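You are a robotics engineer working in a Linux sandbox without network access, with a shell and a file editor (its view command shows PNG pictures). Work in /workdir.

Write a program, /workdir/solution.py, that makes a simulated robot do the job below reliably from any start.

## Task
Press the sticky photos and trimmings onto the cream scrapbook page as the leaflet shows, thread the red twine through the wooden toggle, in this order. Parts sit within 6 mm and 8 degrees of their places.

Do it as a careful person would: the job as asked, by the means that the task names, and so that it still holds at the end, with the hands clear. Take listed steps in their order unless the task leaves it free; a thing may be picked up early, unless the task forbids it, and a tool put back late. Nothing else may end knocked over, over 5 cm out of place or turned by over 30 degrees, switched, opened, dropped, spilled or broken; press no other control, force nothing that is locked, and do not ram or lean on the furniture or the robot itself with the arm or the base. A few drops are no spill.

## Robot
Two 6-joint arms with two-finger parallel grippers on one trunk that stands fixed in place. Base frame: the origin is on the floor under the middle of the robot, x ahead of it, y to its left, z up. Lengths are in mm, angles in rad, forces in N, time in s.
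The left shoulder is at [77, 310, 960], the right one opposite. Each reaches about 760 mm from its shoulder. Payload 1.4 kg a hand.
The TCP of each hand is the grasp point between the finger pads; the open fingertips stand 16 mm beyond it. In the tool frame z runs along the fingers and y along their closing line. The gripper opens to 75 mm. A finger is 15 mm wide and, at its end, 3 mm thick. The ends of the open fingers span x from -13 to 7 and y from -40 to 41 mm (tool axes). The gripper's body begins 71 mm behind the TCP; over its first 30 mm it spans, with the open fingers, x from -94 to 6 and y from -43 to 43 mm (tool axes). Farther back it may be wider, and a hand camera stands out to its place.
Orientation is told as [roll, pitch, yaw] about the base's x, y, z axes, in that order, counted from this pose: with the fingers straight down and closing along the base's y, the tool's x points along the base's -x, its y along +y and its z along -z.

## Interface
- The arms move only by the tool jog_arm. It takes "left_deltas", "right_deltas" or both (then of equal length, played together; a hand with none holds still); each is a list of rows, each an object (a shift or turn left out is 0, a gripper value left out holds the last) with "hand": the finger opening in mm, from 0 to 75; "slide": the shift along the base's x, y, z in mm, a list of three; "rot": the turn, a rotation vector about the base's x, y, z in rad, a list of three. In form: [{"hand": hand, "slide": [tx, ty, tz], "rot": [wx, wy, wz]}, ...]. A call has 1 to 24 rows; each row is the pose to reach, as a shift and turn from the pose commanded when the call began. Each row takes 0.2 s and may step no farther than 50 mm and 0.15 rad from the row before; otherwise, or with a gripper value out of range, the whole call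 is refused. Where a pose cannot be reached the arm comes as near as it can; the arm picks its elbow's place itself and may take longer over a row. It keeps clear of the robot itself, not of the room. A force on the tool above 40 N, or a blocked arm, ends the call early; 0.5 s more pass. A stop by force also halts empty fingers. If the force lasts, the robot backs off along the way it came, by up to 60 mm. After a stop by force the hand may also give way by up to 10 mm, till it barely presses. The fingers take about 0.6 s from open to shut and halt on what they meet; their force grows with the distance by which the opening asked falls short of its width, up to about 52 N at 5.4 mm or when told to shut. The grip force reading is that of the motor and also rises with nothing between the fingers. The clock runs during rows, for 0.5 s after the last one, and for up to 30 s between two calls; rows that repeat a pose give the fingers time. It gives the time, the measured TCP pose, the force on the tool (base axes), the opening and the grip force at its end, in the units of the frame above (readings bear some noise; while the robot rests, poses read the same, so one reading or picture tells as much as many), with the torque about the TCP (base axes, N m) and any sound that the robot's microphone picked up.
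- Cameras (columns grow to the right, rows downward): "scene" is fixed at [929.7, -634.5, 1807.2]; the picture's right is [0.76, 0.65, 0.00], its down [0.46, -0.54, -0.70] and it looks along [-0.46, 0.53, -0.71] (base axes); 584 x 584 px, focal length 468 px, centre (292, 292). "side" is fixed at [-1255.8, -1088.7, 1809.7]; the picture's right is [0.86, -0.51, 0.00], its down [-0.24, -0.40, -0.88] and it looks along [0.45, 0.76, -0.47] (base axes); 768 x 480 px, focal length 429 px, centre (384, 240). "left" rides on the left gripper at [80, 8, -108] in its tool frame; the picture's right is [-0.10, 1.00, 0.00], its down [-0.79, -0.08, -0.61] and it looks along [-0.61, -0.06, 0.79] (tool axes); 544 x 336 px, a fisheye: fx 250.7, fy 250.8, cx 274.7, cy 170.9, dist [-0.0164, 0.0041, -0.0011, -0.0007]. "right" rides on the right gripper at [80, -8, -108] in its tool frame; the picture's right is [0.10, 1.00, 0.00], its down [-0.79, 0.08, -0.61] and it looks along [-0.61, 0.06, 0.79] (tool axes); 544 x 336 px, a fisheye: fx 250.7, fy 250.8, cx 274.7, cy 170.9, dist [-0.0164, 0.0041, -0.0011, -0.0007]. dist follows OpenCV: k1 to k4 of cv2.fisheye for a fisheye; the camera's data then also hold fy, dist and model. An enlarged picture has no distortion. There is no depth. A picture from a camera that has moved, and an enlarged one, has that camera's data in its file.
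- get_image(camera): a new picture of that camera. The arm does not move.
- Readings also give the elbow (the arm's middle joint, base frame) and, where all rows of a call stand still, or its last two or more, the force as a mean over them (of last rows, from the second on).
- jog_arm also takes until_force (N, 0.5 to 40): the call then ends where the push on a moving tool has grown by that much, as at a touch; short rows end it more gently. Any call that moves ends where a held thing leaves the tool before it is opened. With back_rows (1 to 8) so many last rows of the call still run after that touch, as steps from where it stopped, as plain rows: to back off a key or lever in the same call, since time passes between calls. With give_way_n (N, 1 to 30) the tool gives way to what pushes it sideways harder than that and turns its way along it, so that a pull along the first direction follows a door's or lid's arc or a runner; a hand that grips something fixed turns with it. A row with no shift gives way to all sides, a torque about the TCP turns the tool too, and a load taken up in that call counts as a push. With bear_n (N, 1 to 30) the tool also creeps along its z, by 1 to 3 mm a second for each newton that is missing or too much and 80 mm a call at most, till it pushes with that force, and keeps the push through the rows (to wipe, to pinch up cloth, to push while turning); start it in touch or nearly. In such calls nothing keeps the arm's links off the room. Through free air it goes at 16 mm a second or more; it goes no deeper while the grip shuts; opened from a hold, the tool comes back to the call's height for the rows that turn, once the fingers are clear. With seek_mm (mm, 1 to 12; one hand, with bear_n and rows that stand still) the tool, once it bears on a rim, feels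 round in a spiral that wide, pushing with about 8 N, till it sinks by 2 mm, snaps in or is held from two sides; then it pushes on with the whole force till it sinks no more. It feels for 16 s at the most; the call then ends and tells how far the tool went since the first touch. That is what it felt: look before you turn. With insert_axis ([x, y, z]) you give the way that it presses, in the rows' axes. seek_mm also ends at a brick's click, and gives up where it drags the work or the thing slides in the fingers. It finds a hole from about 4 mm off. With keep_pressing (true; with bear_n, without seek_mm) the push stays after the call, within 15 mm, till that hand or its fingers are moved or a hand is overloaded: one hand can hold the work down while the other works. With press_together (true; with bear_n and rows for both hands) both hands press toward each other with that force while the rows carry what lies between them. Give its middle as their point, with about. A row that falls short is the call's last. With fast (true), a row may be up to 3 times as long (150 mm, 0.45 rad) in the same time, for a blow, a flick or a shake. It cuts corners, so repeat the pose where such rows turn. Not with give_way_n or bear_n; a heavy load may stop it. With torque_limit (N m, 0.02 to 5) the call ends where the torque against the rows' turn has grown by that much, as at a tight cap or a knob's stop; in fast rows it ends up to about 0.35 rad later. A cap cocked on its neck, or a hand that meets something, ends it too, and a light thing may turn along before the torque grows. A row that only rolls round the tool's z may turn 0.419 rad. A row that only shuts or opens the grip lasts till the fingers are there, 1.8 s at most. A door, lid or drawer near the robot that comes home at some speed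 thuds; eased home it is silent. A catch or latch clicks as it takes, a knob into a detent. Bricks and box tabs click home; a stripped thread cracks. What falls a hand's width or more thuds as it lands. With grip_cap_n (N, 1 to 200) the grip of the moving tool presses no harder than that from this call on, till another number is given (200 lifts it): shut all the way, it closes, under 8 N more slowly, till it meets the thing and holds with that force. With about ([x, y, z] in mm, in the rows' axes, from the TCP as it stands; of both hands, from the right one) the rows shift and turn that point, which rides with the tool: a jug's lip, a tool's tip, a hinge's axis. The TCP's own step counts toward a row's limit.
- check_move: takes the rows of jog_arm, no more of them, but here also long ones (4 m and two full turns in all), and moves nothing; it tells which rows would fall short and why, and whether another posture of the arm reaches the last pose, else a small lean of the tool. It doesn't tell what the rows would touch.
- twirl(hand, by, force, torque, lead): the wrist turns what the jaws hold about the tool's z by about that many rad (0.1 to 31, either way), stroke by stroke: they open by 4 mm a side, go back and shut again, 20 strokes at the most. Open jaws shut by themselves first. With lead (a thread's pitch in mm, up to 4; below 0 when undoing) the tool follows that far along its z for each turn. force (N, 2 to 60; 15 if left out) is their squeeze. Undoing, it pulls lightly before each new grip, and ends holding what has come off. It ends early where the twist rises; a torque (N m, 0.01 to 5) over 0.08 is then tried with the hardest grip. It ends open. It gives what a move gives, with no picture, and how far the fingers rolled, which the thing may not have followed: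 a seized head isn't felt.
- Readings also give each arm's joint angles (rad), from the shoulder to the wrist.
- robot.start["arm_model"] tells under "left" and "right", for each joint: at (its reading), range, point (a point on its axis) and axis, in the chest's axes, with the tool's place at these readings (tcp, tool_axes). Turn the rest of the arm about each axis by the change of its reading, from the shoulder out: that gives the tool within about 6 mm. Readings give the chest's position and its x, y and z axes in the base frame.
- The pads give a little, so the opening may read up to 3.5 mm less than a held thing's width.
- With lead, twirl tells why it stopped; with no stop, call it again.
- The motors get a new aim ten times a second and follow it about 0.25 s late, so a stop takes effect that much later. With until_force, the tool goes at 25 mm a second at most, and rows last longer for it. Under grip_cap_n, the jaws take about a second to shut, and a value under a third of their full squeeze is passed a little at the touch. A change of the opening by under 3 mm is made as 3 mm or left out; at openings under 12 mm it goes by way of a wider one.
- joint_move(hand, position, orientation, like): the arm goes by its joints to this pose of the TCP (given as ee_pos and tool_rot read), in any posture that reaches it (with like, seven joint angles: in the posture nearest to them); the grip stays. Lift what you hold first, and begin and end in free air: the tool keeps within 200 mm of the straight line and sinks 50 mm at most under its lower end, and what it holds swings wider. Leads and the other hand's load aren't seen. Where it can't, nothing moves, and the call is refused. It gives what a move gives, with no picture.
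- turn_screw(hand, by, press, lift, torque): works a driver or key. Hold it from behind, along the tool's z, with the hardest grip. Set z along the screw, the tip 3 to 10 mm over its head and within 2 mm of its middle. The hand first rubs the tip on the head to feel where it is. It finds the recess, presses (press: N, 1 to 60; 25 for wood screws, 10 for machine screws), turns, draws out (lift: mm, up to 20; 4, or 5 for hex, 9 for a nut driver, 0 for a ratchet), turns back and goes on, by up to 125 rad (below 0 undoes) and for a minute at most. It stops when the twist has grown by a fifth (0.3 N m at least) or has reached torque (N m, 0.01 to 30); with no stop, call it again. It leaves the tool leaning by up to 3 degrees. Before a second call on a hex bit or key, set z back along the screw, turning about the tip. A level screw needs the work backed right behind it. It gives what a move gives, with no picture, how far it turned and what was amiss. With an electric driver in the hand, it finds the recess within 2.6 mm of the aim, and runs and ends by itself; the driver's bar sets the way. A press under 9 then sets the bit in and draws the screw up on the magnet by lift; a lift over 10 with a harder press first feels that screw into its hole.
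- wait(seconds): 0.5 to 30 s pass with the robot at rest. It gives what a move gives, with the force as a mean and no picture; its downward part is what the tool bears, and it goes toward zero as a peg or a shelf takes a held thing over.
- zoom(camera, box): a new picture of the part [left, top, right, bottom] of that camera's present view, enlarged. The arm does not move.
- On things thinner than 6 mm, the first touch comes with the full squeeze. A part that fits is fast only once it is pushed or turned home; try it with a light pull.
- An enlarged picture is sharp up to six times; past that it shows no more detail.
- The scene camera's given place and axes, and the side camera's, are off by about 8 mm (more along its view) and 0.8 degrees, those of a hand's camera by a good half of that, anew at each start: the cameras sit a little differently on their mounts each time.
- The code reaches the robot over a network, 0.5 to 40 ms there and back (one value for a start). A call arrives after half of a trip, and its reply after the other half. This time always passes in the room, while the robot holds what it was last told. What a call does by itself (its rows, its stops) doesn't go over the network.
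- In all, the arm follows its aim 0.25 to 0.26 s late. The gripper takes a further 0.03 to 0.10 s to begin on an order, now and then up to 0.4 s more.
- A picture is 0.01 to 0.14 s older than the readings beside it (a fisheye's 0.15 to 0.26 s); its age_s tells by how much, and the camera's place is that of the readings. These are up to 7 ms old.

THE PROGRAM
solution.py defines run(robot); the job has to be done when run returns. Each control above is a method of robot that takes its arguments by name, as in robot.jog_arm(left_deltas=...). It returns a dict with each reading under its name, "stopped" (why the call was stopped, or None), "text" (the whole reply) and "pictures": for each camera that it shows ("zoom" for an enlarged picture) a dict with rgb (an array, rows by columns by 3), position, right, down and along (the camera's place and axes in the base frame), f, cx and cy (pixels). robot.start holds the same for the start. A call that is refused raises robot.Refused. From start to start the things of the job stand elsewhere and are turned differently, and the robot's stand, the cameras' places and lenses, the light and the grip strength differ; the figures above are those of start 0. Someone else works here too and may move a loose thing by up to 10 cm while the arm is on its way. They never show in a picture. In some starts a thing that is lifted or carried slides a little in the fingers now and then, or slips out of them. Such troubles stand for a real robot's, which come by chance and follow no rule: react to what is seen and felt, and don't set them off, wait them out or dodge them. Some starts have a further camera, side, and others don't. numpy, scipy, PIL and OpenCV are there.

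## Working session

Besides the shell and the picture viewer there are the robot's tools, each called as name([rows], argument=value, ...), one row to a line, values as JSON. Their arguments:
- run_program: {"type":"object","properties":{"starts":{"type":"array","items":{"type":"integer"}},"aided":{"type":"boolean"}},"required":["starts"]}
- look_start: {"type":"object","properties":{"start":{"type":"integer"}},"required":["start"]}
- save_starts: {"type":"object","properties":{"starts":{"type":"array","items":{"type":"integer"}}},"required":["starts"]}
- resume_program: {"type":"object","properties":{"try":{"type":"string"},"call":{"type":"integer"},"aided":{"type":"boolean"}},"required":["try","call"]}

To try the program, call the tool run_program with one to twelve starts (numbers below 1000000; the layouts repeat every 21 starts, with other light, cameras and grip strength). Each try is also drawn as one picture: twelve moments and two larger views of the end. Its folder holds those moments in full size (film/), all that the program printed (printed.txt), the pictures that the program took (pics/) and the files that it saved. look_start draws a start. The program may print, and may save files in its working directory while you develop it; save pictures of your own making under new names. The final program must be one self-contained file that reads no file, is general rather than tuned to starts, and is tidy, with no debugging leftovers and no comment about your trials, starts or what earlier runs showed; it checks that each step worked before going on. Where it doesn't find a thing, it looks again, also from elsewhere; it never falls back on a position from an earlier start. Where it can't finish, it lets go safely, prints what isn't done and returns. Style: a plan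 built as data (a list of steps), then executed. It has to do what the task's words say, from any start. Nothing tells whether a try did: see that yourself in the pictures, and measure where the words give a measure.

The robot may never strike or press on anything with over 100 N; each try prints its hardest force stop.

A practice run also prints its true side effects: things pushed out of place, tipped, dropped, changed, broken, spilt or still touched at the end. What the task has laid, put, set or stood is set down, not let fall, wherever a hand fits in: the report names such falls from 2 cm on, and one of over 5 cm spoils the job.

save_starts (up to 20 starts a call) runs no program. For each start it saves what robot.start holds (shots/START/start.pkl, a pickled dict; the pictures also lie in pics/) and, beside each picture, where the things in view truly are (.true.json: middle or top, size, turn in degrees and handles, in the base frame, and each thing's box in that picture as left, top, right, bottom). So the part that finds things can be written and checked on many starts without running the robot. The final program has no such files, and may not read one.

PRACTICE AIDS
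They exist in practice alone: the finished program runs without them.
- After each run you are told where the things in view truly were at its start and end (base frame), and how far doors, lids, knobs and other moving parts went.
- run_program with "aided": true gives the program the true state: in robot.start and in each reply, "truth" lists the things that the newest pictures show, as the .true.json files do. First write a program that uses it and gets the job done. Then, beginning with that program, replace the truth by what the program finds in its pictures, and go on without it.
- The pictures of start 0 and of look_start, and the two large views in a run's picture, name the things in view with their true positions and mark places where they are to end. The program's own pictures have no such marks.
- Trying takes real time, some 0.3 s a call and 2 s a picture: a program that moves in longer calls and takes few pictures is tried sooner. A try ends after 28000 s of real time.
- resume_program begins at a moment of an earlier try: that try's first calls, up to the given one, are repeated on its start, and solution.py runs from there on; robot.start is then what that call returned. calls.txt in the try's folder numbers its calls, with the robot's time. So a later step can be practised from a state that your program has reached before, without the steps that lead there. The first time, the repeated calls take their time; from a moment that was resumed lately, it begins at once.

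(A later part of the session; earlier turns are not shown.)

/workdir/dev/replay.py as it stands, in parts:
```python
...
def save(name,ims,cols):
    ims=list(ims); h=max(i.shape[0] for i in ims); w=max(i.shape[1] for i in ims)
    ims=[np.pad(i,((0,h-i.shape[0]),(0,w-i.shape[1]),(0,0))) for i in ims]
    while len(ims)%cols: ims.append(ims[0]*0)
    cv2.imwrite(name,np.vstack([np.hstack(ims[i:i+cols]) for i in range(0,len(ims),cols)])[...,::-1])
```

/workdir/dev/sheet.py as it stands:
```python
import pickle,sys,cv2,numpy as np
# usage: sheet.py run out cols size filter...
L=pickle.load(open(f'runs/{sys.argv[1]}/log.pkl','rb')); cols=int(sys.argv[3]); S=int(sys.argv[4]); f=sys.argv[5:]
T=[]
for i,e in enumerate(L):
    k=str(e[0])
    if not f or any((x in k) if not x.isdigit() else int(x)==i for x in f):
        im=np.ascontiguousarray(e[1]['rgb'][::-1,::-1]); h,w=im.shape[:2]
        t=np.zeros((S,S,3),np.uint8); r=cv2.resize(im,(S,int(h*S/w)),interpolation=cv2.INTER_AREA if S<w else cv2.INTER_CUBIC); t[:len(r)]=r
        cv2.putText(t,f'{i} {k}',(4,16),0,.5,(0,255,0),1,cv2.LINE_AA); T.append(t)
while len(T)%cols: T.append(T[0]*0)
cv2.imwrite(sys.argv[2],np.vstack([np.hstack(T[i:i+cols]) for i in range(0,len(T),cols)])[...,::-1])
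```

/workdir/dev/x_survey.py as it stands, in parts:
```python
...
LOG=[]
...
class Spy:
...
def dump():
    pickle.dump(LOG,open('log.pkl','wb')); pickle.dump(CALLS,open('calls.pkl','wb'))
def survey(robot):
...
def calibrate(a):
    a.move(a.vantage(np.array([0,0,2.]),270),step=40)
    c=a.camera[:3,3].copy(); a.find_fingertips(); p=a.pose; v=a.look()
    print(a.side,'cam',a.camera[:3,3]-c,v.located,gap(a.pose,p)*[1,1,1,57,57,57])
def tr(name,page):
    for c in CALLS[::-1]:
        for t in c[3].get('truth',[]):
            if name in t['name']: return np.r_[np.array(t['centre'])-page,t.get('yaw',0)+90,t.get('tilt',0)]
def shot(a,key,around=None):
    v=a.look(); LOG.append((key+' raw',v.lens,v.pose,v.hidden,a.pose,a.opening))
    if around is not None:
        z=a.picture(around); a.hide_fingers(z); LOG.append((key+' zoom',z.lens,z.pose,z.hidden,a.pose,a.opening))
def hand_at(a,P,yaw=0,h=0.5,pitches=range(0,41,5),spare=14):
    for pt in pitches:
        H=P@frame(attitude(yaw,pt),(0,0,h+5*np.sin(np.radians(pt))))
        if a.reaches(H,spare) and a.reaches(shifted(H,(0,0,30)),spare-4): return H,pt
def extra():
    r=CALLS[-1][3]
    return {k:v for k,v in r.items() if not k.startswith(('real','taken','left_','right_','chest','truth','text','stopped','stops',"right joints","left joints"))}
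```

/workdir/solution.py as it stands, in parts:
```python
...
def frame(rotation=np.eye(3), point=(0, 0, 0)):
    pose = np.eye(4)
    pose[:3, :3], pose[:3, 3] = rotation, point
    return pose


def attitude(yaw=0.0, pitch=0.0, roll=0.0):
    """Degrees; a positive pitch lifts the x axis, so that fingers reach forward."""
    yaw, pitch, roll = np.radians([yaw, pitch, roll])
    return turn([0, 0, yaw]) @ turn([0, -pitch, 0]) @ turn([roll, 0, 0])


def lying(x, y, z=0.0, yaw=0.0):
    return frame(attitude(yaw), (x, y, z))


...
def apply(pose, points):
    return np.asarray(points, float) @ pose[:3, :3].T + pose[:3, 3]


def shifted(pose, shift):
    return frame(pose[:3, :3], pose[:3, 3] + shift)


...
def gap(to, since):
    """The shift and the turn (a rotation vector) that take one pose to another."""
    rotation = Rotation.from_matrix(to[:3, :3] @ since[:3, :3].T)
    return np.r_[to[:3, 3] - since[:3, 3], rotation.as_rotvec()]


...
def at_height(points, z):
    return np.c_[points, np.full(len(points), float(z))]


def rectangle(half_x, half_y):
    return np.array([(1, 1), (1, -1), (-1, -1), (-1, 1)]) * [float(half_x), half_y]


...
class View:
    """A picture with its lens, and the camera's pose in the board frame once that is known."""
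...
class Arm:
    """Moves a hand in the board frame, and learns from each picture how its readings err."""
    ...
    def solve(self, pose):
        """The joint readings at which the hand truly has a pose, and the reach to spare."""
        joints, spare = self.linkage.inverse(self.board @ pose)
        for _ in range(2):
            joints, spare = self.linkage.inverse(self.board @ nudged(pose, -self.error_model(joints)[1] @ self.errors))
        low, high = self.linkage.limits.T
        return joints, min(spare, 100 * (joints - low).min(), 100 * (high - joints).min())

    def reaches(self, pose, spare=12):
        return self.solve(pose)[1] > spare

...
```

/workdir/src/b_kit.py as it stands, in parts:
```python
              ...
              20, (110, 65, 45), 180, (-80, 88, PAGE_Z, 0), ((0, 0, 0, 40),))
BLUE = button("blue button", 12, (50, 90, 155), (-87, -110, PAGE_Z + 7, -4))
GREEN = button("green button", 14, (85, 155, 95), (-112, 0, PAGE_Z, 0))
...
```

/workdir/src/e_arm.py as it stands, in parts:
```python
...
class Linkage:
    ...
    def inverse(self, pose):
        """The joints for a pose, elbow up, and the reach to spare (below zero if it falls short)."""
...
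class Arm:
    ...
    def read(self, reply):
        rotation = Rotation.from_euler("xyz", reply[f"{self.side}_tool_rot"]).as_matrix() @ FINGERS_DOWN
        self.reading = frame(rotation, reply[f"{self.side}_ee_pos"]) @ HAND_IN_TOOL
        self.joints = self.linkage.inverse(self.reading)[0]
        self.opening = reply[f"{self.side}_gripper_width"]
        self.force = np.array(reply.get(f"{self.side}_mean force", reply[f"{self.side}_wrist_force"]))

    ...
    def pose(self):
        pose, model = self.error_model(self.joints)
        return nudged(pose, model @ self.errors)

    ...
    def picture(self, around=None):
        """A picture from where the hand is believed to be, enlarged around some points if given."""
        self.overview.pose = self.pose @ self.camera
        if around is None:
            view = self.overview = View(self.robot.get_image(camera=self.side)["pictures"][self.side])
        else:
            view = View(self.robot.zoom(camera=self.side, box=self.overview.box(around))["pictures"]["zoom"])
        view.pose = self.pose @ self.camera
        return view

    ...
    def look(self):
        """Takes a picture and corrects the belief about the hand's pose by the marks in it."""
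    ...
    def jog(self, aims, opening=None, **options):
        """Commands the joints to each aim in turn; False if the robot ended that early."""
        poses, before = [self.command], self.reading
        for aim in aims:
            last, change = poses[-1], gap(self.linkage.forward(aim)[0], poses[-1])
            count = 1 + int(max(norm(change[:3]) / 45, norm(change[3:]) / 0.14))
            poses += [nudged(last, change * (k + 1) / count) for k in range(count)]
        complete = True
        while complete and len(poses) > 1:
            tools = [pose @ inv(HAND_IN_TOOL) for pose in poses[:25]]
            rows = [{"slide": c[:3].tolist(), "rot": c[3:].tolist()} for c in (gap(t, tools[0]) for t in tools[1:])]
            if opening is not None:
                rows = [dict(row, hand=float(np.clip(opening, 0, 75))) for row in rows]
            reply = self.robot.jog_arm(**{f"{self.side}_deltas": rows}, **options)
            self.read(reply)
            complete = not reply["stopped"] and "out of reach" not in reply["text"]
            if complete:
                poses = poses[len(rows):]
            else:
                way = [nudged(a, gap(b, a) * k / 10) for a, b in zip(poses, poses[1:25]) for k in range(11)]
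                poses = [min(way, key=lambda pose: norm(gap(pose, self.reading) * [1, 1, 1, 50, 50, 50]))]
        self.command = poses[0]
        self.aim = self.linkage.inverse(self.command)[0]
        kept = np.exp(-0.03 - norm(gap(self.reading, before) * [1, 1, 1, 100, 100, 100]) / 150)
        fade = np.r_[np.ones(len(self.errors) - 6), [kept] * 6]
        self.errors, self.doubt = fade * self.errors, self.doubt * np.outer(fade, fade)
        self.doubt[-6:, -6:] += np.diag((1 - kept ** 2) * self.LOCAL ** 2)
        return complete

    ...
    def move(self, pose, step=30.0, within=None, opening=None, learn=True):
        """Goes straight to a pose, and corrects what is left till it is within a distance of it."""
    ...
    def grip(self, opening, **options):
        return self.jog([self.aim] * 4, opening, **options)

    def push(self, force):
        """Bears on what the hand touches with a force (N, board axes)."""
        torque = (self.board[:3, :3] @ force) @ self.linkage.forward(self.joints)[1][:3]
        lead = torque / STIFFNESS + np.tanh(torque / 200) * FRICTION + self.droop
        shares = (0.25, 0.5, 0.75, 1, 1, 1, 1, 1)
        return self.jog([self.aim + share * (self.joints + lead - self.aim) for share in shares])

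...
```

View /workdir/pics/s2.png

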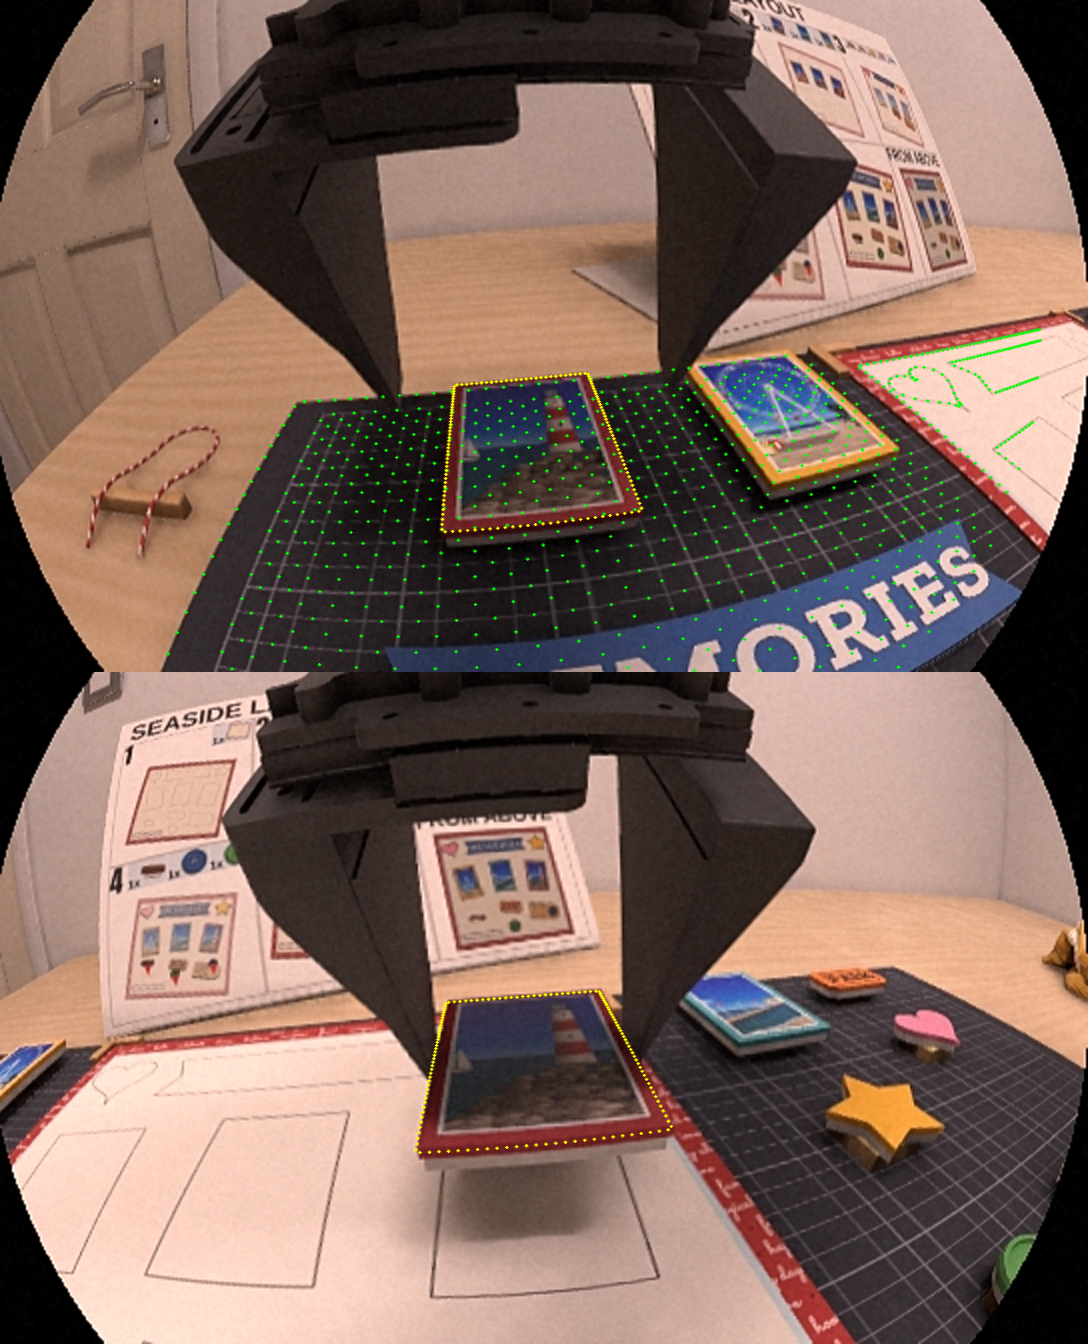

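```bash
cd /workdir; python3 - <<'EOF'
s=open('src/e_arm.py').read()
s=s.replace('''        self.overview.pose = self.pose @ self.camera
        if around is None:
            view = self.overview = View(self.robot.get_image(camera=self.side)["pictures"][self.side])
        else:
''','''        if around is None:
            view = View(self.robot.get_image(camera=self.side)["pictures"][self.side])
        else:
            self.overview.pose = self.pose @ self.camera
''')
s=s.replace('''            if complete:
                poses = poses[len(rows):]
            else:''','''            if complete:
                poses = poses[len(rows):]
            elif "now the measured one" in reply["text"]:
                poses = [self.reading]
            else:''')
open('src/e_arm.py','w').write(s)
EOF
cat > dev/x3.py <<'EOF'
def run(robot):
    robot=Spy(robot)
    try: main(robot)
    finally: dump()
def resid(a):
    e,d,p=a.errors.copy(),a.doubt.copy(),a.pose
    a.doubt=d.copy(); a.doubt[-6:,-6:]+=np.diag(a.LOCAL**2)*4
    a.look(); r=gap(a.pose,p)*[1,1,1,1e3,1e3,1e3]; a.errors,a.doubt=e,d; return r
def main(robot):
    arms,page,z=survey(robot)
    a=arms['left']; calibrate(a)
    P=frame(attitude(-6,30),(14,-92,35)); a.move(P); a.move(P); a.look()
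    for d in((0,150,0),(0,-10,0),(0,10,0),(0,0,30),(0,0,-20),(-30,0,0),(10,0,0)):
        a.move(shifted(P,d)); a.move(P); p=a.pose; r=resid(a); a.read(robot.wait(seconds=1)); print(d,r,gap(a.pose,p)[:3],resid(a))
    # leaflet
    for P in(frame(attitude(-30,45),(40,-20,90)),):
        a.move(P); v=a.picture(); LOG.append(('leaf raw',v.lens,v.pose,None))
        for y in(-60,-100):
            zz=a.picture(np.array([(310,y+dy,z) for dy in(-70,70) for z in(0,110)])); LOG.append(('leaf zoom',zz.lens,zz.pose,None))
    name='toggle'
    def say(s): print(robot.n,s,a.pose[:3,3],'cmd',gap(a.command,a.reading)[:3],'F',a.force,tr(name,page),{k:v for k,v in extra().items() if k!='t'} or '',flush=True)
    a.move(frame(attitude(0,15),(60,400,60)));a.move(frame(attitude(0,15),(70,482,20))); shot(a,'twine',at_height(rectangle(60,40)+(110,482),-8))
    P,Q,w=lying(-75,220,8),lying(-80,88,2,0),60
    bx=lambda P:apply(P,[(x,y,z) for x in(-10,10) for y in(-26,26) for z in(0,22)])
    H,pt=hand_at(a,P,h=8,pitches=[20],yaw=0)
    a.move(shifted(H,(0,0,50)),opening=w); a.move(shifted(H,(0,0,30))); shot(a,'toggle',bx(P))
    a.move(shifted(H,(0,0,12))); a.move(H,within=1.5); say('down')
    a.grip(0,grip_cap_n=10); say('shut')
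    a.move(shifted(H,(0,0,25))); G=Q@inv(P)@H
    a.move(shifted(G,(0,0,30))); shot(a,'held',bx(shifted(Q,(0,0,30))))
    a.move(shifted(G,(0,0,3)),within=1.5); a.move(shifted(G,(0,0,-2)),learn=False); say('set'); a.grip(w); a.move(shifted(G,(0,0,30))); shot(a,'set',bx(Q))
    def nudge(sg):
        t=tr(name,page); T=lying(t[0],t[1]-sg*34,14)
        a.move(shifted(T,(0,0,25)),opening=0); a.grip(0); a.move(T,within=2); out=[]; y0=a.reading[1,3]
        for k in range(1,10):
            a.jog([a.linkage.inverse(shifted(a.command,(0,2*sg,0)))[0]]*2); out.append((round(gap(a.command,a.reading)[1],1),tr(name,page)[1]))
            if abs(tr(name,page)[1]-t[1])>2.5: break
        print('nudge',np.array(out).T,tr(name,page))
        a.move(T); a.move(shifted(T,(0,0,25)))
    nudge(1)
    t=tr(name,page); T=lying(t[0],t[1],22,0)
    a.move(shifted(T,(0,0,20)),opening=0); a.move(shifted(T,(0,0,5)),within=1.5); a.move(shifted(T,(0,0,-1)),learn=False)
    a.push((0,0,-18)); say('push'); robot.wait(seconds=2); say('wait')
    a.move(shifted(T,(0,0,25)),learn=False)
    nudge(-1)
EOF
cat src/*.py dev/x_survey.py dev/x3.py > solution.py
```

```text
(no output)
```

run_program(starts=[15], aided=true)

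```text
start 15: the program ran to its end; ended at 103 s after 110 calls; force stops 0; side effects: none; picture: runs/019_start15/film.png
truly, at the start (base frame, mm): big wheel photo middle [545.0, 195.0, 766.0], turned -90.0 degrees; pier photo middle [545.0, -235.0, 766.0], turned -90.0 degrees; lighthouse photo middle [545.0, 290.0, 766.0], turned -90.0 degrees; title banner middle [450.0, 250.0, 766.0], turned -90.0 degrees; journaling tag middle [355.0, -320.0, 766.0], turned -90.0 degrees; fair ticket middle [560.0, -330.0, 766.0], turned -90.0 degrees; pink heart middle [484.0, -325.0, 766.0], turned -90.0 degrees; yellow star middle [442.0, -235.0, 766.0], turned -90.0 degrees; stitched green button middle [355.0, -225.0, 766.0], turned -90.0 degrees; stitched blue button middle [370.0, 290.0, 766.0], turned -90.0 degrees; wooden toggle middle [370.0, 200.0, 772.0], turned -90.0 degrees; red twine middle [562.0, 462.0, 745.0]; scrapbook page middle [445.0, -20.0, 755.0], turned -90.0 degrees; black project board middle [445.0, -20.0, 751.0], turned -90.0 degrees
truly, at the end (base frame, mm): big wheel photo middle [545.0, 195.0, 766.0], turned -90.0 degrees; pier photo middle [545.0, -235.0, 766.0], turned -90.0 degrees; lighthouse photo middle [545.0, 290.0, 766.0], turned -90.0 degrees; title banner middle [450.0, 250.0, 766.0], turned -90.0 degrees; journaling tag middle [355.0, -320.0, 766.0], turned -90.0 degrees; fair ticket middle [560.0, -330.0, 766.0], turned -90.0 degrees; pink heart middle [484.0, -325.0, 766.0], turned -90.0 degrees; yellow star middle [442.0, -235.0, 766.0], turned -90.0 degrees; stitched green button middle [355.0, -225.0, 766.0], turned -90.0 degrees; stitched blue button middle [370.0, 290.0, 766.0], turned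 -90.0 degrees; wooden toggle middle [366.0, 69.0, 766.0], turned -90.0 degrees; red twine middle [562.0, 462.0, 745.0]; scrapbook page middle [445.0, -20.0, 755.0], turned -90.0 degrees; black project board middle [445.0, -20.0, 751.0], turned -90.0 degrees; page leaflet middle [790.0, 4.0, 873.0], turned -75.0 degrees
board [  9. -30.   6.] 0.0 [  7.9 -28.5 -12. ] -0.03253718598141654
left cam [ 4.6 -2.4 -5.5] True [  7.4 -36.5  -9.3  -2.1  -3.7  -2.8]
(0, 150, 0) [ -3.3   1.3   0.1 -11.2   4.2  10.8] [-2.4  2.7 -4.4] [ 0.  -0.1 -0.2  0.7 -0.7 -2.5]
(0, -10, 0) [ 1.7  3.4 -3.  -9.7  8.7 -2.4] [-1.2  1.2  1.8] [-2.4 -1.3 -0.2 -0.3 -2.  -4.9]
(0, 10, 0) [-1.1 -1.3  0.1 -0.6 -0.9 -4.4] [-0.1  0.1 -0.3] [-1.1 -1.3  0.2 -0.3 -2.4 -4.3]
(0, 0, 30) [  2.6   4.   -0.8 -16.8   8.2  -0.8] [ 1.2 -1.7  3.4] [-2.6 -1.5 -0.3 -0.3 -0.5 -7.2]
(0, 0, -20) [-2.4 -1.6 -0.5  0.9 -0.5 -6.2] [-0.   0.   0.1] [-2.3 -1.6 -0.5  0.7 -0.7 -6.1]
(-30, 0, 0) [-1.  -3.7  2.  -5.1 -7.  -4.6] [-1.3  1.5 -2.7] [-2.  -2.3  0.1  0.1 -2.9 -6.4]
(10, 0, 0) [-0.3  1.6 -0.9 -0.8  1.8 -8.6] [-1.2  1.5 -2.3] [-0.5  0.9 -0.7  0.2 -1.7 -2.4]
63 down [-75.1 219.2  18.2] cmd [-2.3  0.  -4.8] F [1.3 0.2 0.5] [-75. 220.  18.   0.   0.] 
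64 shut [-74.6 220.1  17.2] cmd [-2.7 -0.8 -3.8] F [-0.3  0.3  0.3] [-75. 219.  18.   0.   0.] 
71 set [-79.3  87.7  11.6] cmd [-2.7  0.9 -6.9] F [ 0.2 -0.5  2.3] [-79.  88.  12.   0.   0.] 
nudge [[ 1.4  2.   1.1  0.8 -0.1  1.2  1.7  0.4]
 [88.  88.  88.  88.  88.  88.  90.  93. ]] [-79.  93.  12.   0.   0.]
94 push [-78.9  94.3  22. ] cmd [-19.4  22.5 -42.8] F [ 0.  -0.5 18.9] [-79.  93.  12.   0.   0.] 
95 wait [-78.9  94.3  22. ] cmd [-19.4  22.5 -42.8] F [ 0.  -0.5 18.9] [-79.  93.  12.   0.   0.] 
nudge [[ 1.4 -0.4 -2.1 -2.3 -2.8 -2.9 -2.4 -2.5 -2.2]
 [93.  93.  93.  93.  93.  93.  93.  91.  89. ]] [-79.  89.  12.   0.   0.]
```

```bash
cd /workdir; cat runs/019_start15/printed.txt | head -12;  python3 dev/sheet.py 019_start15 pics/s.png 3 540 "zoom"
```

```text
board [  9. -30.   6.] 0.0 [  7.9 -28.5 -12. ] -0.03253718598141654
left cam [ 4.6 -2.4 -5.5] True [  7.4 -36.5  -9.3  -2.1  -3.7  -2.8]
(0, 150, 0) [ -3.3   1.3   0.1 -11.2   4.2  10.8] [-2.4  2.7 -4.4] [ 0.  -0.1 -0.2  0.7 -0.7 -2.5]
(0, -10, 0) [ 1.7  3.4 -3.  -9.7  8.7 -2.4] [-1.2  1.2  1.8] [-2.4 -1.3 -0.2 -0.3 -2.  -4.9]
(0, 10, 0) [-1.1 -1.3  0.1 -0.6 -0.9 -4.4] [-0.1  0.1 -0.3] [-1.1 -1.3  0.2 -0.3 -2.4 -4.3]
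(0, 0, 30) [  2.6   4.   -0.8 -16.8   8.2  -0.8] [ 1.2 -1.7  3.4] [-2.6 -1.5 -0.3 -0.3 -0.5 -7.2]
(0, 0, -20) [-2.4 -1.6 -0.5  0.9 -0.5 -6.2] [-0.   0.   0.1] [-2.3 -1.6 -0.5  0.7 -0.7 -6.1]
(-30, 0, 0) [-1.  -3.7  2.  -5.1 -7.  -4.6] [-1.3  1.5 -2.7] [-2.  -2.3  0.1  0.1 -2.9 -6.4]
(10, 0, 0) [-0.3  1.6 -0.9 -0.8  1.8 -8.6] [-1.2  1.5 -2.3] [-0.5  0.9 -0.7  0.2 -1.7 -2.4]
63 down [-75.1 219.2  18.2] cmd [-2.3  0.  -4.8] F [1.3 0.2 0.5] [-75. 220.  18.   0.   0.] 
64 shut [-74.6 220.1  17.2] cmd [-2.7 -0.8 -3.8] F [-0.3  0.3  0.3] [-75. 219.  18.   0.   0.] 
71 set [-79.3  87.7  11.6] cmd [-2.7  0.9 -6.9] F [ 0.2 -0.5  2.3] [-79.  88.  12.   0.   0.] 
```

View /workdir/pics/s.png

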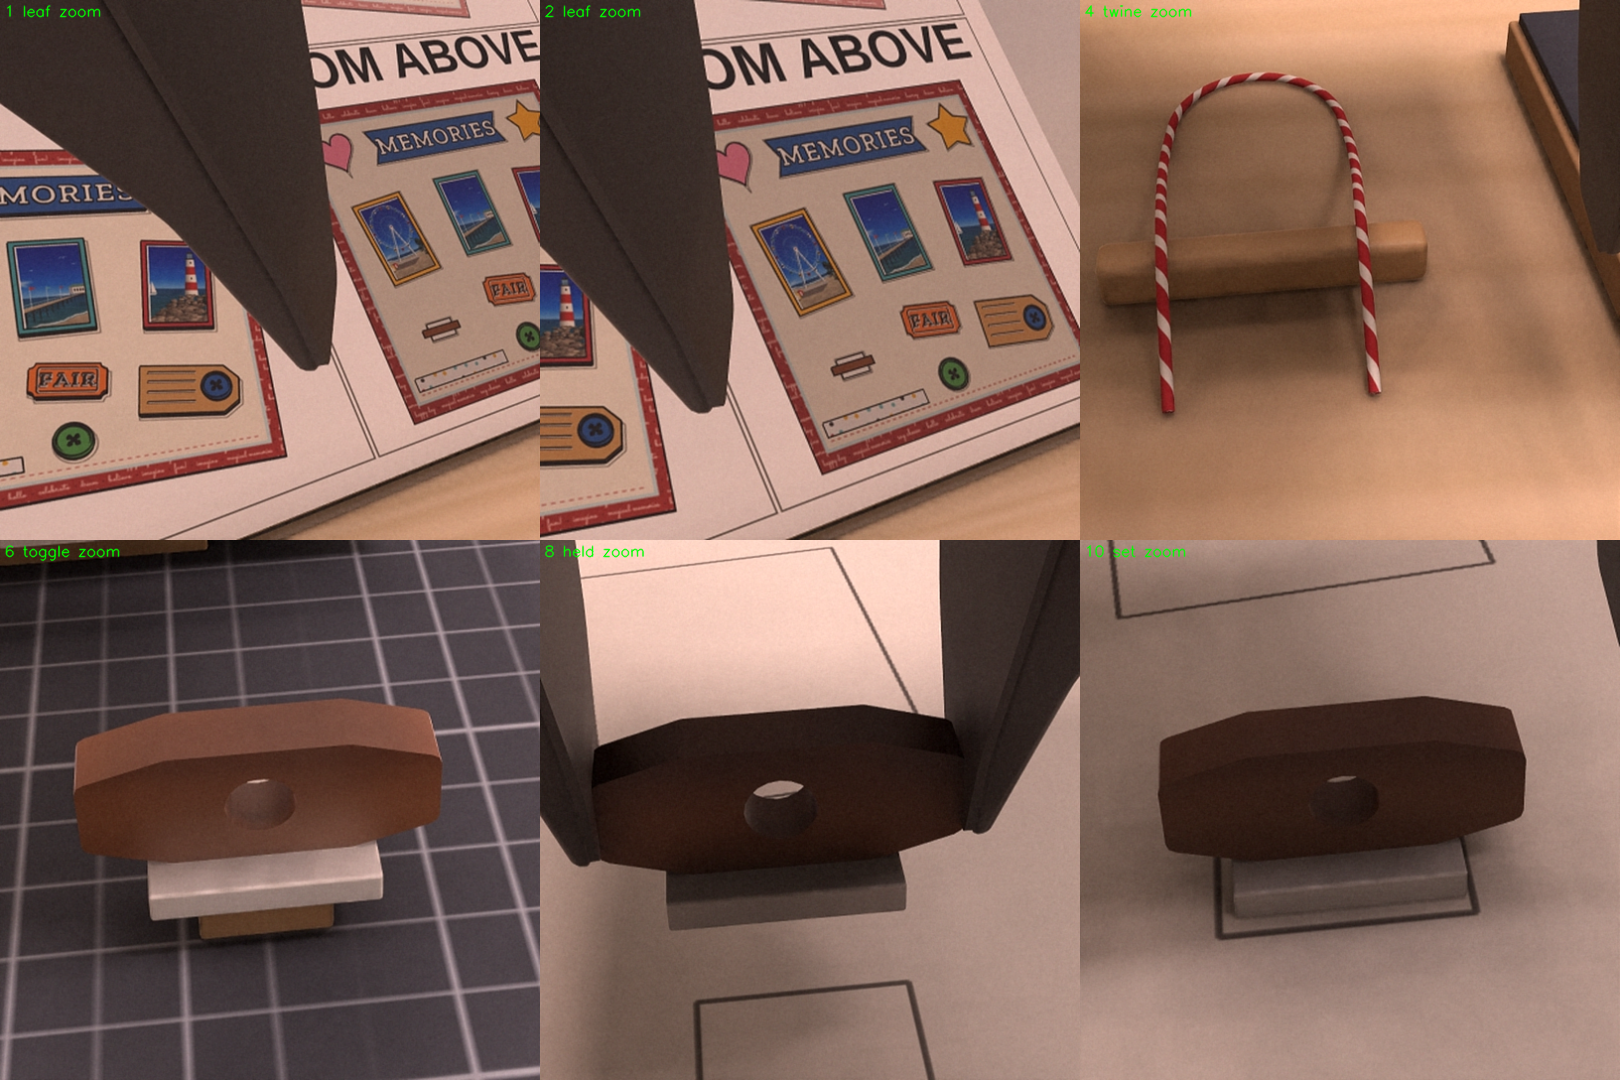

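```bash
cd /workdir; cat > dev/t8.py <<'EOF'
import pickle,cv2,numpy as np
L=pickle.load(open('runs/019_start15/log.pkl','rb'))
im=np.ascontiguousarray(L[2][1]['rgb'][::-1,::-1]); s=544/540
# rough page corners, then refine by matching part centres
src=np.float32([(963,81),(1097,385),(822,474),(672,122)]); src=(src-[540,0])*s
dst=np.float32([(1216,0),(1216,1216),(0,1216),(0,0)])
H=cv2.getPerspectiveTransform(np.float32(src),dst)
o=cv2.warpPerspective(im,H,(1216,1216),flags=cv2.INTER_CUBIC); o=np.clip(o*1.6,0,255).astype(np.uint8)
for k in range(0,1216,100):
    cv2.putText(o,str(k),(k,12),0,.4,(0,255,0)); cv2.putText(o,str(k),(0,k),0,.4,(0,255,0))
cv2.imwrite('pics/s.png',o[...,::-1]); np.save('/tmp/o.npy',o)
EOF
python3 dev/t8.py
cat > dev/x2.py <<'EOF'
def run(robot):
    robot=Spy(robot)
    arms,page,z=survey(robot)
    a=arms['right']; calibrate(a)
    rng=np.random.default_rng(1)
    for x,y,yaw in [(100,-215,0),(-90,-205,0),(106,0,0)]:
        for pt in range(0,40,5):
            P=frame(attitude(yaw,pt),(x,y,45))
            if a.reaches(P): break
        for d in((0,0,0),(0,0,-20),(3,-2,-17),(0,0,0)):
            Q=shifted(P,d); a.move(Q); out=[gap(Q,a.pose)[:3]]
            for i in range(3): a.read(robot.wait(seconds=0.5)); out.append(gap(Q,a.pose)[:3])
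            print(pt,*out,(a.aim-a.joints)*1e3)
    dump()
EOF
cat src/*.py dev/x_survey.py dev/x2.py > solution.py
```

```text
(no output)
```

View /workdir/pics/s.png

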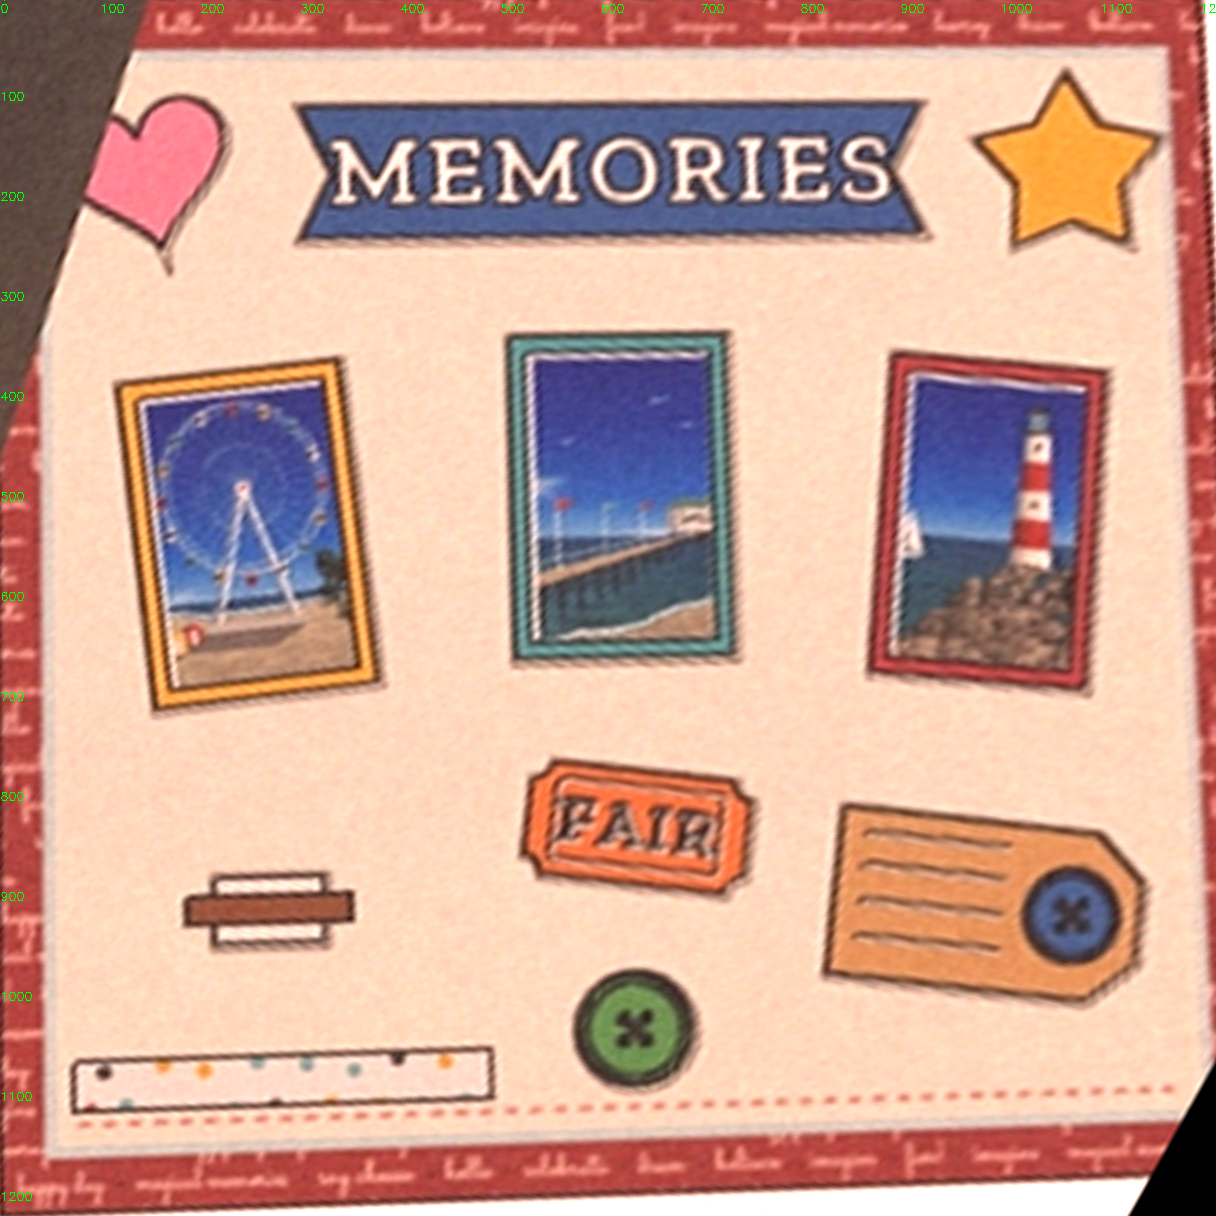

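run_program(starts=[0], aided=true)

```text
start 0: the program ran to its end; ended at 61 s after 58 calls; force stops 0; side effects: none; picture: runs/020_start0/film.png
truly, at the start (base frame, mm): big wheel photo middle [595.0, 95.0, 766.0], turned -90.0 degrees; pier photo middle [595.0, -335.0, 766.0], turned -90.0 degrees; lighthouse photo middle [595.0, 190.0, 766.0], turned -90.0 degrees; title banner middle [500.0, 150.0, 766.0], turned -90.0 degrees; journaling tag middle [405.0, -420.0, 766.0], turned -90.0 degrees; fair ticket middle [610.0, -430.0, 766.0], turned -90.0 degrees; pink heart middle [534.0, -425.0, 766.0], turned -90.0 degrees; yellow star middle [493.0, -335.0, 766.0], turned -90.0 degrees; stitched green button middle [405.0, -325.0, 766.0], turned -90.0 degrees; stitched blue button middle [420.0, 190.0, 766.0], turned -90.0 degrees; wooden toggle middle [420.0, 100.0, 772.0], turned -90.0 degrees; red twine middle [612.0, 362.0, 745.0]
truly, at the end (base frame, mm): big wheel photo middle [595.0, 95.0, 766.0], turned -90.0 degrees; pier photo middle [595.0, -335.0, 766.0], turned -90.0 degrees; lighthouse photo middle [595.0, 190.0, 766.0], turned -90.0 degrees; title banner middle [500.0, 150.0, 766.0], turned -90.0 degrees; journaling tag middle [405.0, -420.0, 766.0], turned -90.0 degrees; fair ticket middle [610.0, -430.0, 766.0], turned -90.0 degrees; pink heart middle [534.0, -425.0, 766.0], turned -90.0 degrees; yellow star middle [493.0, -335.0, 766.0], turned -90.0 degrees; stitched green button middle [405.0, -325.0, 766.0], turned -90.0 degrees; stitched blue button middle [420.0, 190.0, 766.0], turned -90.0 degrees; wooden toggle middle [420.0, 100.0, 772.0], turned -90.0 degrees; red twine middle [612.0,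 362.0, 745.0]; scrapbook page middle [495.0, -120.0, 755.0], turned -90.0 degrees; black project board middle [495.0, -120.0, 751.0], turned -90.0 degrees; page leaflet middle [889.0, 4.0, 873.0], turned -99.0 degrees; blue project board middle [790.0, -45.0, 446.0], turned -90.0 degrees
board [13. -8. 26.] 0.0 [ 9.8 -2.1 12.6] -0.012814329249759672
right cam [-4.6 -0.2  5.8] True [12.3 -2.4 13.6 -0.9 -0.9  3.2]
15 [0.5 0.5 0.7] [0.5 0.5 0.7] [0.5 0.5 0.7] [0.4 0.6 0.7] [ -2.3  18.8 -21.6  13.9  -7.4   8. ]
15 [-1.2  0.3 -1.3] [-0.4  0.5 -0.4] [-0.4  0.5 -0.3] [-0.3  0.5 -0.2] [-1.3 16.8 -3.4  2.3 -2.   7.5]
15 [ 1.4 -0.2  1.7] [ 1.4 -0.1  1.7] [ 1.2 -0.1  1.6] [1.2 0.  1.6] [ -2.9  17.2 -20.9  12.   -0.4   2.9]
15 [0.6 0.2 2.1] [0.6 0.2 2.1] [0.6 0.2 2. ] [0.6 0.2 1.9] [ -0.4 -19.8  -9.3   4.8  -3.4   2.3]
0 [-1.8  0.  -2. ] [-1.8  0.  -2. ] [-1.7  0.  -2. ] [-1.7  0.  -2. ] [  0.6 -15.8   7.3  -6.4   2.4   8.1]
0 [-1.7  0.6 -2.3] [-1.2  0.5 -1.2] [-1.2  0.5 -1.1] [-1.1  0.5 -1.1] [ 2.4 15.7  3.1 -1.3  6.3  3.7]
0 [ 2.  -0.2  1.5] [ 1.9 -0.2  1.5] [ 1.8 -0.2  1.5] [ 1.7 -0.1  1.4] [ -0.2  15.7 -16.2   9.3  -0.5   1.9]
0 [-0.2 -0.1  0.9] [-0.  -0.1  0.9] [-0.2 -0.1  0.8] [-0.3 -0.1  0.7] [  2.1 -16.4 -10.7   6.6  -1.3   1.9]
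25 [-1.5 -0.5 -2.6] [-1.5 -0.5 -2.6] [-1.5 -0.5 -2.6] [-1.6 -0.6 -2.6] [ 3.8 15.1 -5.4  5.4  9.8  7. ]
25 [-0.6 -0.4 -2.7] [-0.5 -0.4 -2.6] [-0.4 -0.4 -2.5] [-0.4 -0.4 -2.3] [  3.2  14.3  12.8 -10.3   9.2   2.7]
25 [ 1.1 -0.8  1.2] [ 1.1 -0.8  1. ] [ 0.9 -0.6  0.9] [ 0.9 -0.6  1. ] [ -0.6  17.6 -15.2   8.5   3.5  -4.1]
25 [1.9 1.3 6.6] [1.7 1.2 6.2] [1.7 1.2 6.1] [1.6 1.1 5.9] [  3.  -23.7 -11.4   5.4   6.    0.6]
```

```bash
cd /workdir; sed -i 's/(-87, -110, PAGE_Z + 7, -4)/(-86.4, -104.8, PAGE_Z + 7, -4)/' src/b_kit.py
cat > dev/x2.py <<'EOF'
def run(robot):
    robot=Spy(robot)
    arms,page,z=survey(robot)
    a=arms['right']
    for x,y,pt in [(100,-215,20),(-90,-205,0)]:
        P=frame(attitude(0,pt),(x,y,60)); a.move(P); a.move(P); q0=a.joints.copy(); print('spare',a.solve(P)[1])
        for j,steps in ((2,(30,20,10,0,-10,-20,-30,-20,-10,0,10,20)),(3,(20,10,0,-10,-20,-10,0,10))):
            for s in steps:
                aim=q0.copy(); aim[j]+=s*1e-3
                a.jog([aim]*2); q1=a.joints.copy(); a.jog([aim]*6)
                print(j,s,(q1-q0)[:4]*1e3,(a.joints-q0)[:4]*1e3)
    dump()
EOF
cat src/*.py dev/x_survey.py dev/x2.py > solution.py
```

```text
(no output)
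```

run_program(starts=[0], aided=true)

```text
start 0: the program ran to its end; ended at 116 s after 88 calls; force stops 0; side effects: none; picture: runs/021_start0/film.png
truly, at the start (base frame, mm): big wheel photo middle [595.0, 95.0, 766.0], turned -90.0 degrees; pier photo middle [595.0, -335.0, 766.0], turned -90.0 degrees; lighthouse photo middle [595.0, 190.0, 766.0], turned -90.0 degrees; title banner middle [500.0, 150.0, 766.0], turned -90.0 degrees; journaling tag middle [405.0, -420.0, 766.0], turned -90.0 degrees; fair ticket middle [610.0, -430.0, 766.0], turned -90.0 degrees; pink heart middle [534.0, -425.0, 766.0], turned -90.0 degrees; yellow star middle [493.0, -335.0, 766.0], turned -90.0 degrees; stitched green button middle [405.0, -325.0, 766.0], turned -90.0 degrees; stitched blue button middle [420.0, 190.0, 766.0], turned -90.0 degrees; wooden toggle middle [420.0, 100.0, 772.0], turned -90.0 degrees; red twine middle [612.0, 362.0, 745.0]
truly, at the end (base frame, mm): big wheel photo middle [595.0, 95.0, 766.0], turned -90.0 degrees; pier photo middle [595.0, -335.0, 766.0], turned -90.0 degrees; lighthouse photo middle [595.0, 190.0, 766.0], turned -90.0 degrees; title banner middle [500.0, 150.0, 766.0], turned -90.0 degrees; journaling tag middle [405.0, -420.0, 766.0], turned -90.0 degrees; fair ticket middle [610.0, -430.0, 766.0], turned -90.0 degrees; pink heart middle [534.0, -425.0, 766.0], turned -90.0 degrees; yellow star middle [493.0, -335.0, 766.0], turned -90.0 degrees; stitched green button middle [405.0, -325.0, 766.0], turned -90.0 degrees; stitched blue button middle [420.0, 190.0, 766.0], turned -90.0 degrees; wooden toggle middle [420.0, 100.0, 772.0], turned -90.0 degrees; red twine middle [612.0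, 362.0, 745.0]; scrapbook page middle [495.0, -120.0, 755.0], turned -90.0 degrees; black project board middle [495.0, -120.0, 751.0], turned -90.0 degrees
board [13. -8. 26.] 0.0 [ 9.8 -2.1 12.6] -0.012959590239313484
spare 19.047862946645353
2 30 [ -1.   -1.7  46.6 -10.8] [ -0.8  -2.5  48.  -11.4]
2 20 [-1.1  1.7 19.7  2.7] [-1.3 -1.7 26.  -2.2]
2 10 [-1.4  0.  17.5 -0.4] [-1.4  0.7 15.5  1. ]
2 0 [-1.1 -0.2 -1.7  3. ] [-1.1  0.5 -3.5  4. ]
2 -10 [-0.8 -0.5  1.  -5.5] [-0.9  0.2 -0.8 -4.4]
2 -20 [ -0.5  -1.4 -18.4   1.7] [ -0.9  -1.3 -19.    2.2]
2 -30 [ -0.7  -0.6 -20.6  -1.9] [ -0.7  -0.6 -20.6  -1.9]
2 -20 [ -1.   -1.9 -10.9 -10.3] [ -1.    1.  -16.1  -6. ]
2 -10 [-1.6 -1.1 -7.5 -0.4] [ -1.5   2.5 -13.9   4.4]
2 0 [-1.2 -3.3  1.3  3. ] [-1.1  0.3 -5.   7.7]
2 10 [-1.4 -2.2 22.3 -0.9] [-1.4 -2.2 22.3 -0.9]
2 20 [-1.8  0.4 22.3 -3.7] [-1.8  0.4 22.3 -3.7]
3 20 [-0.1 -1.  19.5  8.5] [-0.1 -0.3 17.5  9.9]
3 10 [-0.2 -1.5  0.5  6. ] [-0.  -0.5 -0.8  7.2]
3 0 [ 0.2 -2.  14.7 -6.6] [-0.1 -2.5 12.2 -4.8]
3 -10 [-1.3 -1.8  4.3 -7.5] [-1.3 -1.8  4.7 -7.9]
3 -20 [-0.5 -1.9  4.7 -9.9] [ -2.   -4.1   7.8 -14.6]
3 -10 [ -1.3  -2.8   7.6 -15.7] [ -1.1  -2.8   7.7 -15.8]
3 0 [-0.8 -2.3 11.2 -3.8] [-0.8 -1.6  9.4 -2.8]
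3 10 [-0.8 -4.  16.2 -6. ] [-1.1 -3.9 16.7 -6.7]
spare 59.31309582066457
2 30 [ 0.5  2.  24.3  0.8] [ 0.5  1.7 24.8  0.6]
2 20 [-0.1  0.8 23.2 -1. ] [-0.1  1.3 22.8 -1.1]
2 10 [ 1.   1.4 18.5  0.1] [ 1.   1.8 17.9  0.3]
2 0 [1.3 0.9 5.9 0.2] [1.4 1.5 4.6 1. ]
2 -10 [ 0.1  1.5 -5.2  0.7] [ 0.1  1.9 -5.8  0.9]
2 -20 [  0.2   0.8 -15.7   1.9] [  0.2   1.  -16.5   2.5]
2 -30 [  1.    1.6 -22.6   2. ] [  1.    1.6 -22.6   2. ]
2 -20 [  1.8   2.  -22.6  -1.5] [  1.8   2.  -22.6  -1.5]
2 -10 [  0.6   0.  -15.   -4.1] [  1.1  -0.2 -14.2  -4.7]
2 0 [ 1.9  1.4 -0.6 -3.7] [ 0.5 -0.3  2.1 -4.8]
2 10 [ 0.4  1.3  0.9 -0.2] [ 0.4  0.9  1.5 -0.4]
2 20 [ 0.1 -0.8 23.4 -4.5] [ 0.8  0.6 21.5 -2.1]
3 20 [ 1.6  0.7 13.9 10.4] [ 1.7  0.9 13.1 11. ]
3 10 [ 0.5  2.4  8.6 11. ] [ 0.5  3.   7.3 11.8]
3 0 [0.5 1.7 5.2 1.1] [0.3 2.3 3.8 1.9]
3 -10 [-1.2  1.5  1.2 -1.7] [-0.   1.2  2.1 -2.3]
3 -20 [  0.2  -0.3   2.8 -17.5] [  0.2  -0.3   2.8 -17.5]
3 -10 [  0.6  -0.6   3.2 -16.5] [  0.6  -1.    3.7 -16.7]
3 0 [ 0.7  0.3  1.9 -5.2] [ 0.7  0.5  2.1 -5.5]
3 10 [0.4 0.7 2.7 2.7] [0.4 1.  2.1 2.9]
```

```bash
cd /workdir; cat > dev/x2.py <<'EOF'
def run(robot):
    robot=Spy(robot)
    a=Arm(robot,'right')
    a.move(frame(attitude(0,0),(480,-300,900)))
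    def go(sl,rot=(0,0,0)):
        r=robot.jog_arm(right_deltas=[{'slide':list(sl),'rot':list(rot)}]); return np.r_[r['right_ee_pos'],np.array(r['right_tool_rot'])*1e3]
    for sl,rot,n in(((0,3,0),(0,0,0),2),((0,.3,0),(0,0,0),12),((0,1,0),(0,0,0),8),((0,1.4,0),(0,0,0),8),((0,0,0),(0,0,.02),2),((0,0,0),(0,0,.003),10),((5,0,0),(0,0,0),3),((1,0,0),(0,0,0),10),((.4,0,0),(0,0,0),10)):
        o=np.array([go(sl,rot) for i in range(n)])
        if n>3: print(sl,rot); print(np.diff(o,axis=0).T[[0,1,2,5]])
    dump()
EOF
cat src/*.py dev/x_survey.py dev/x2.py > solution.py
```

```text
(no output)
```

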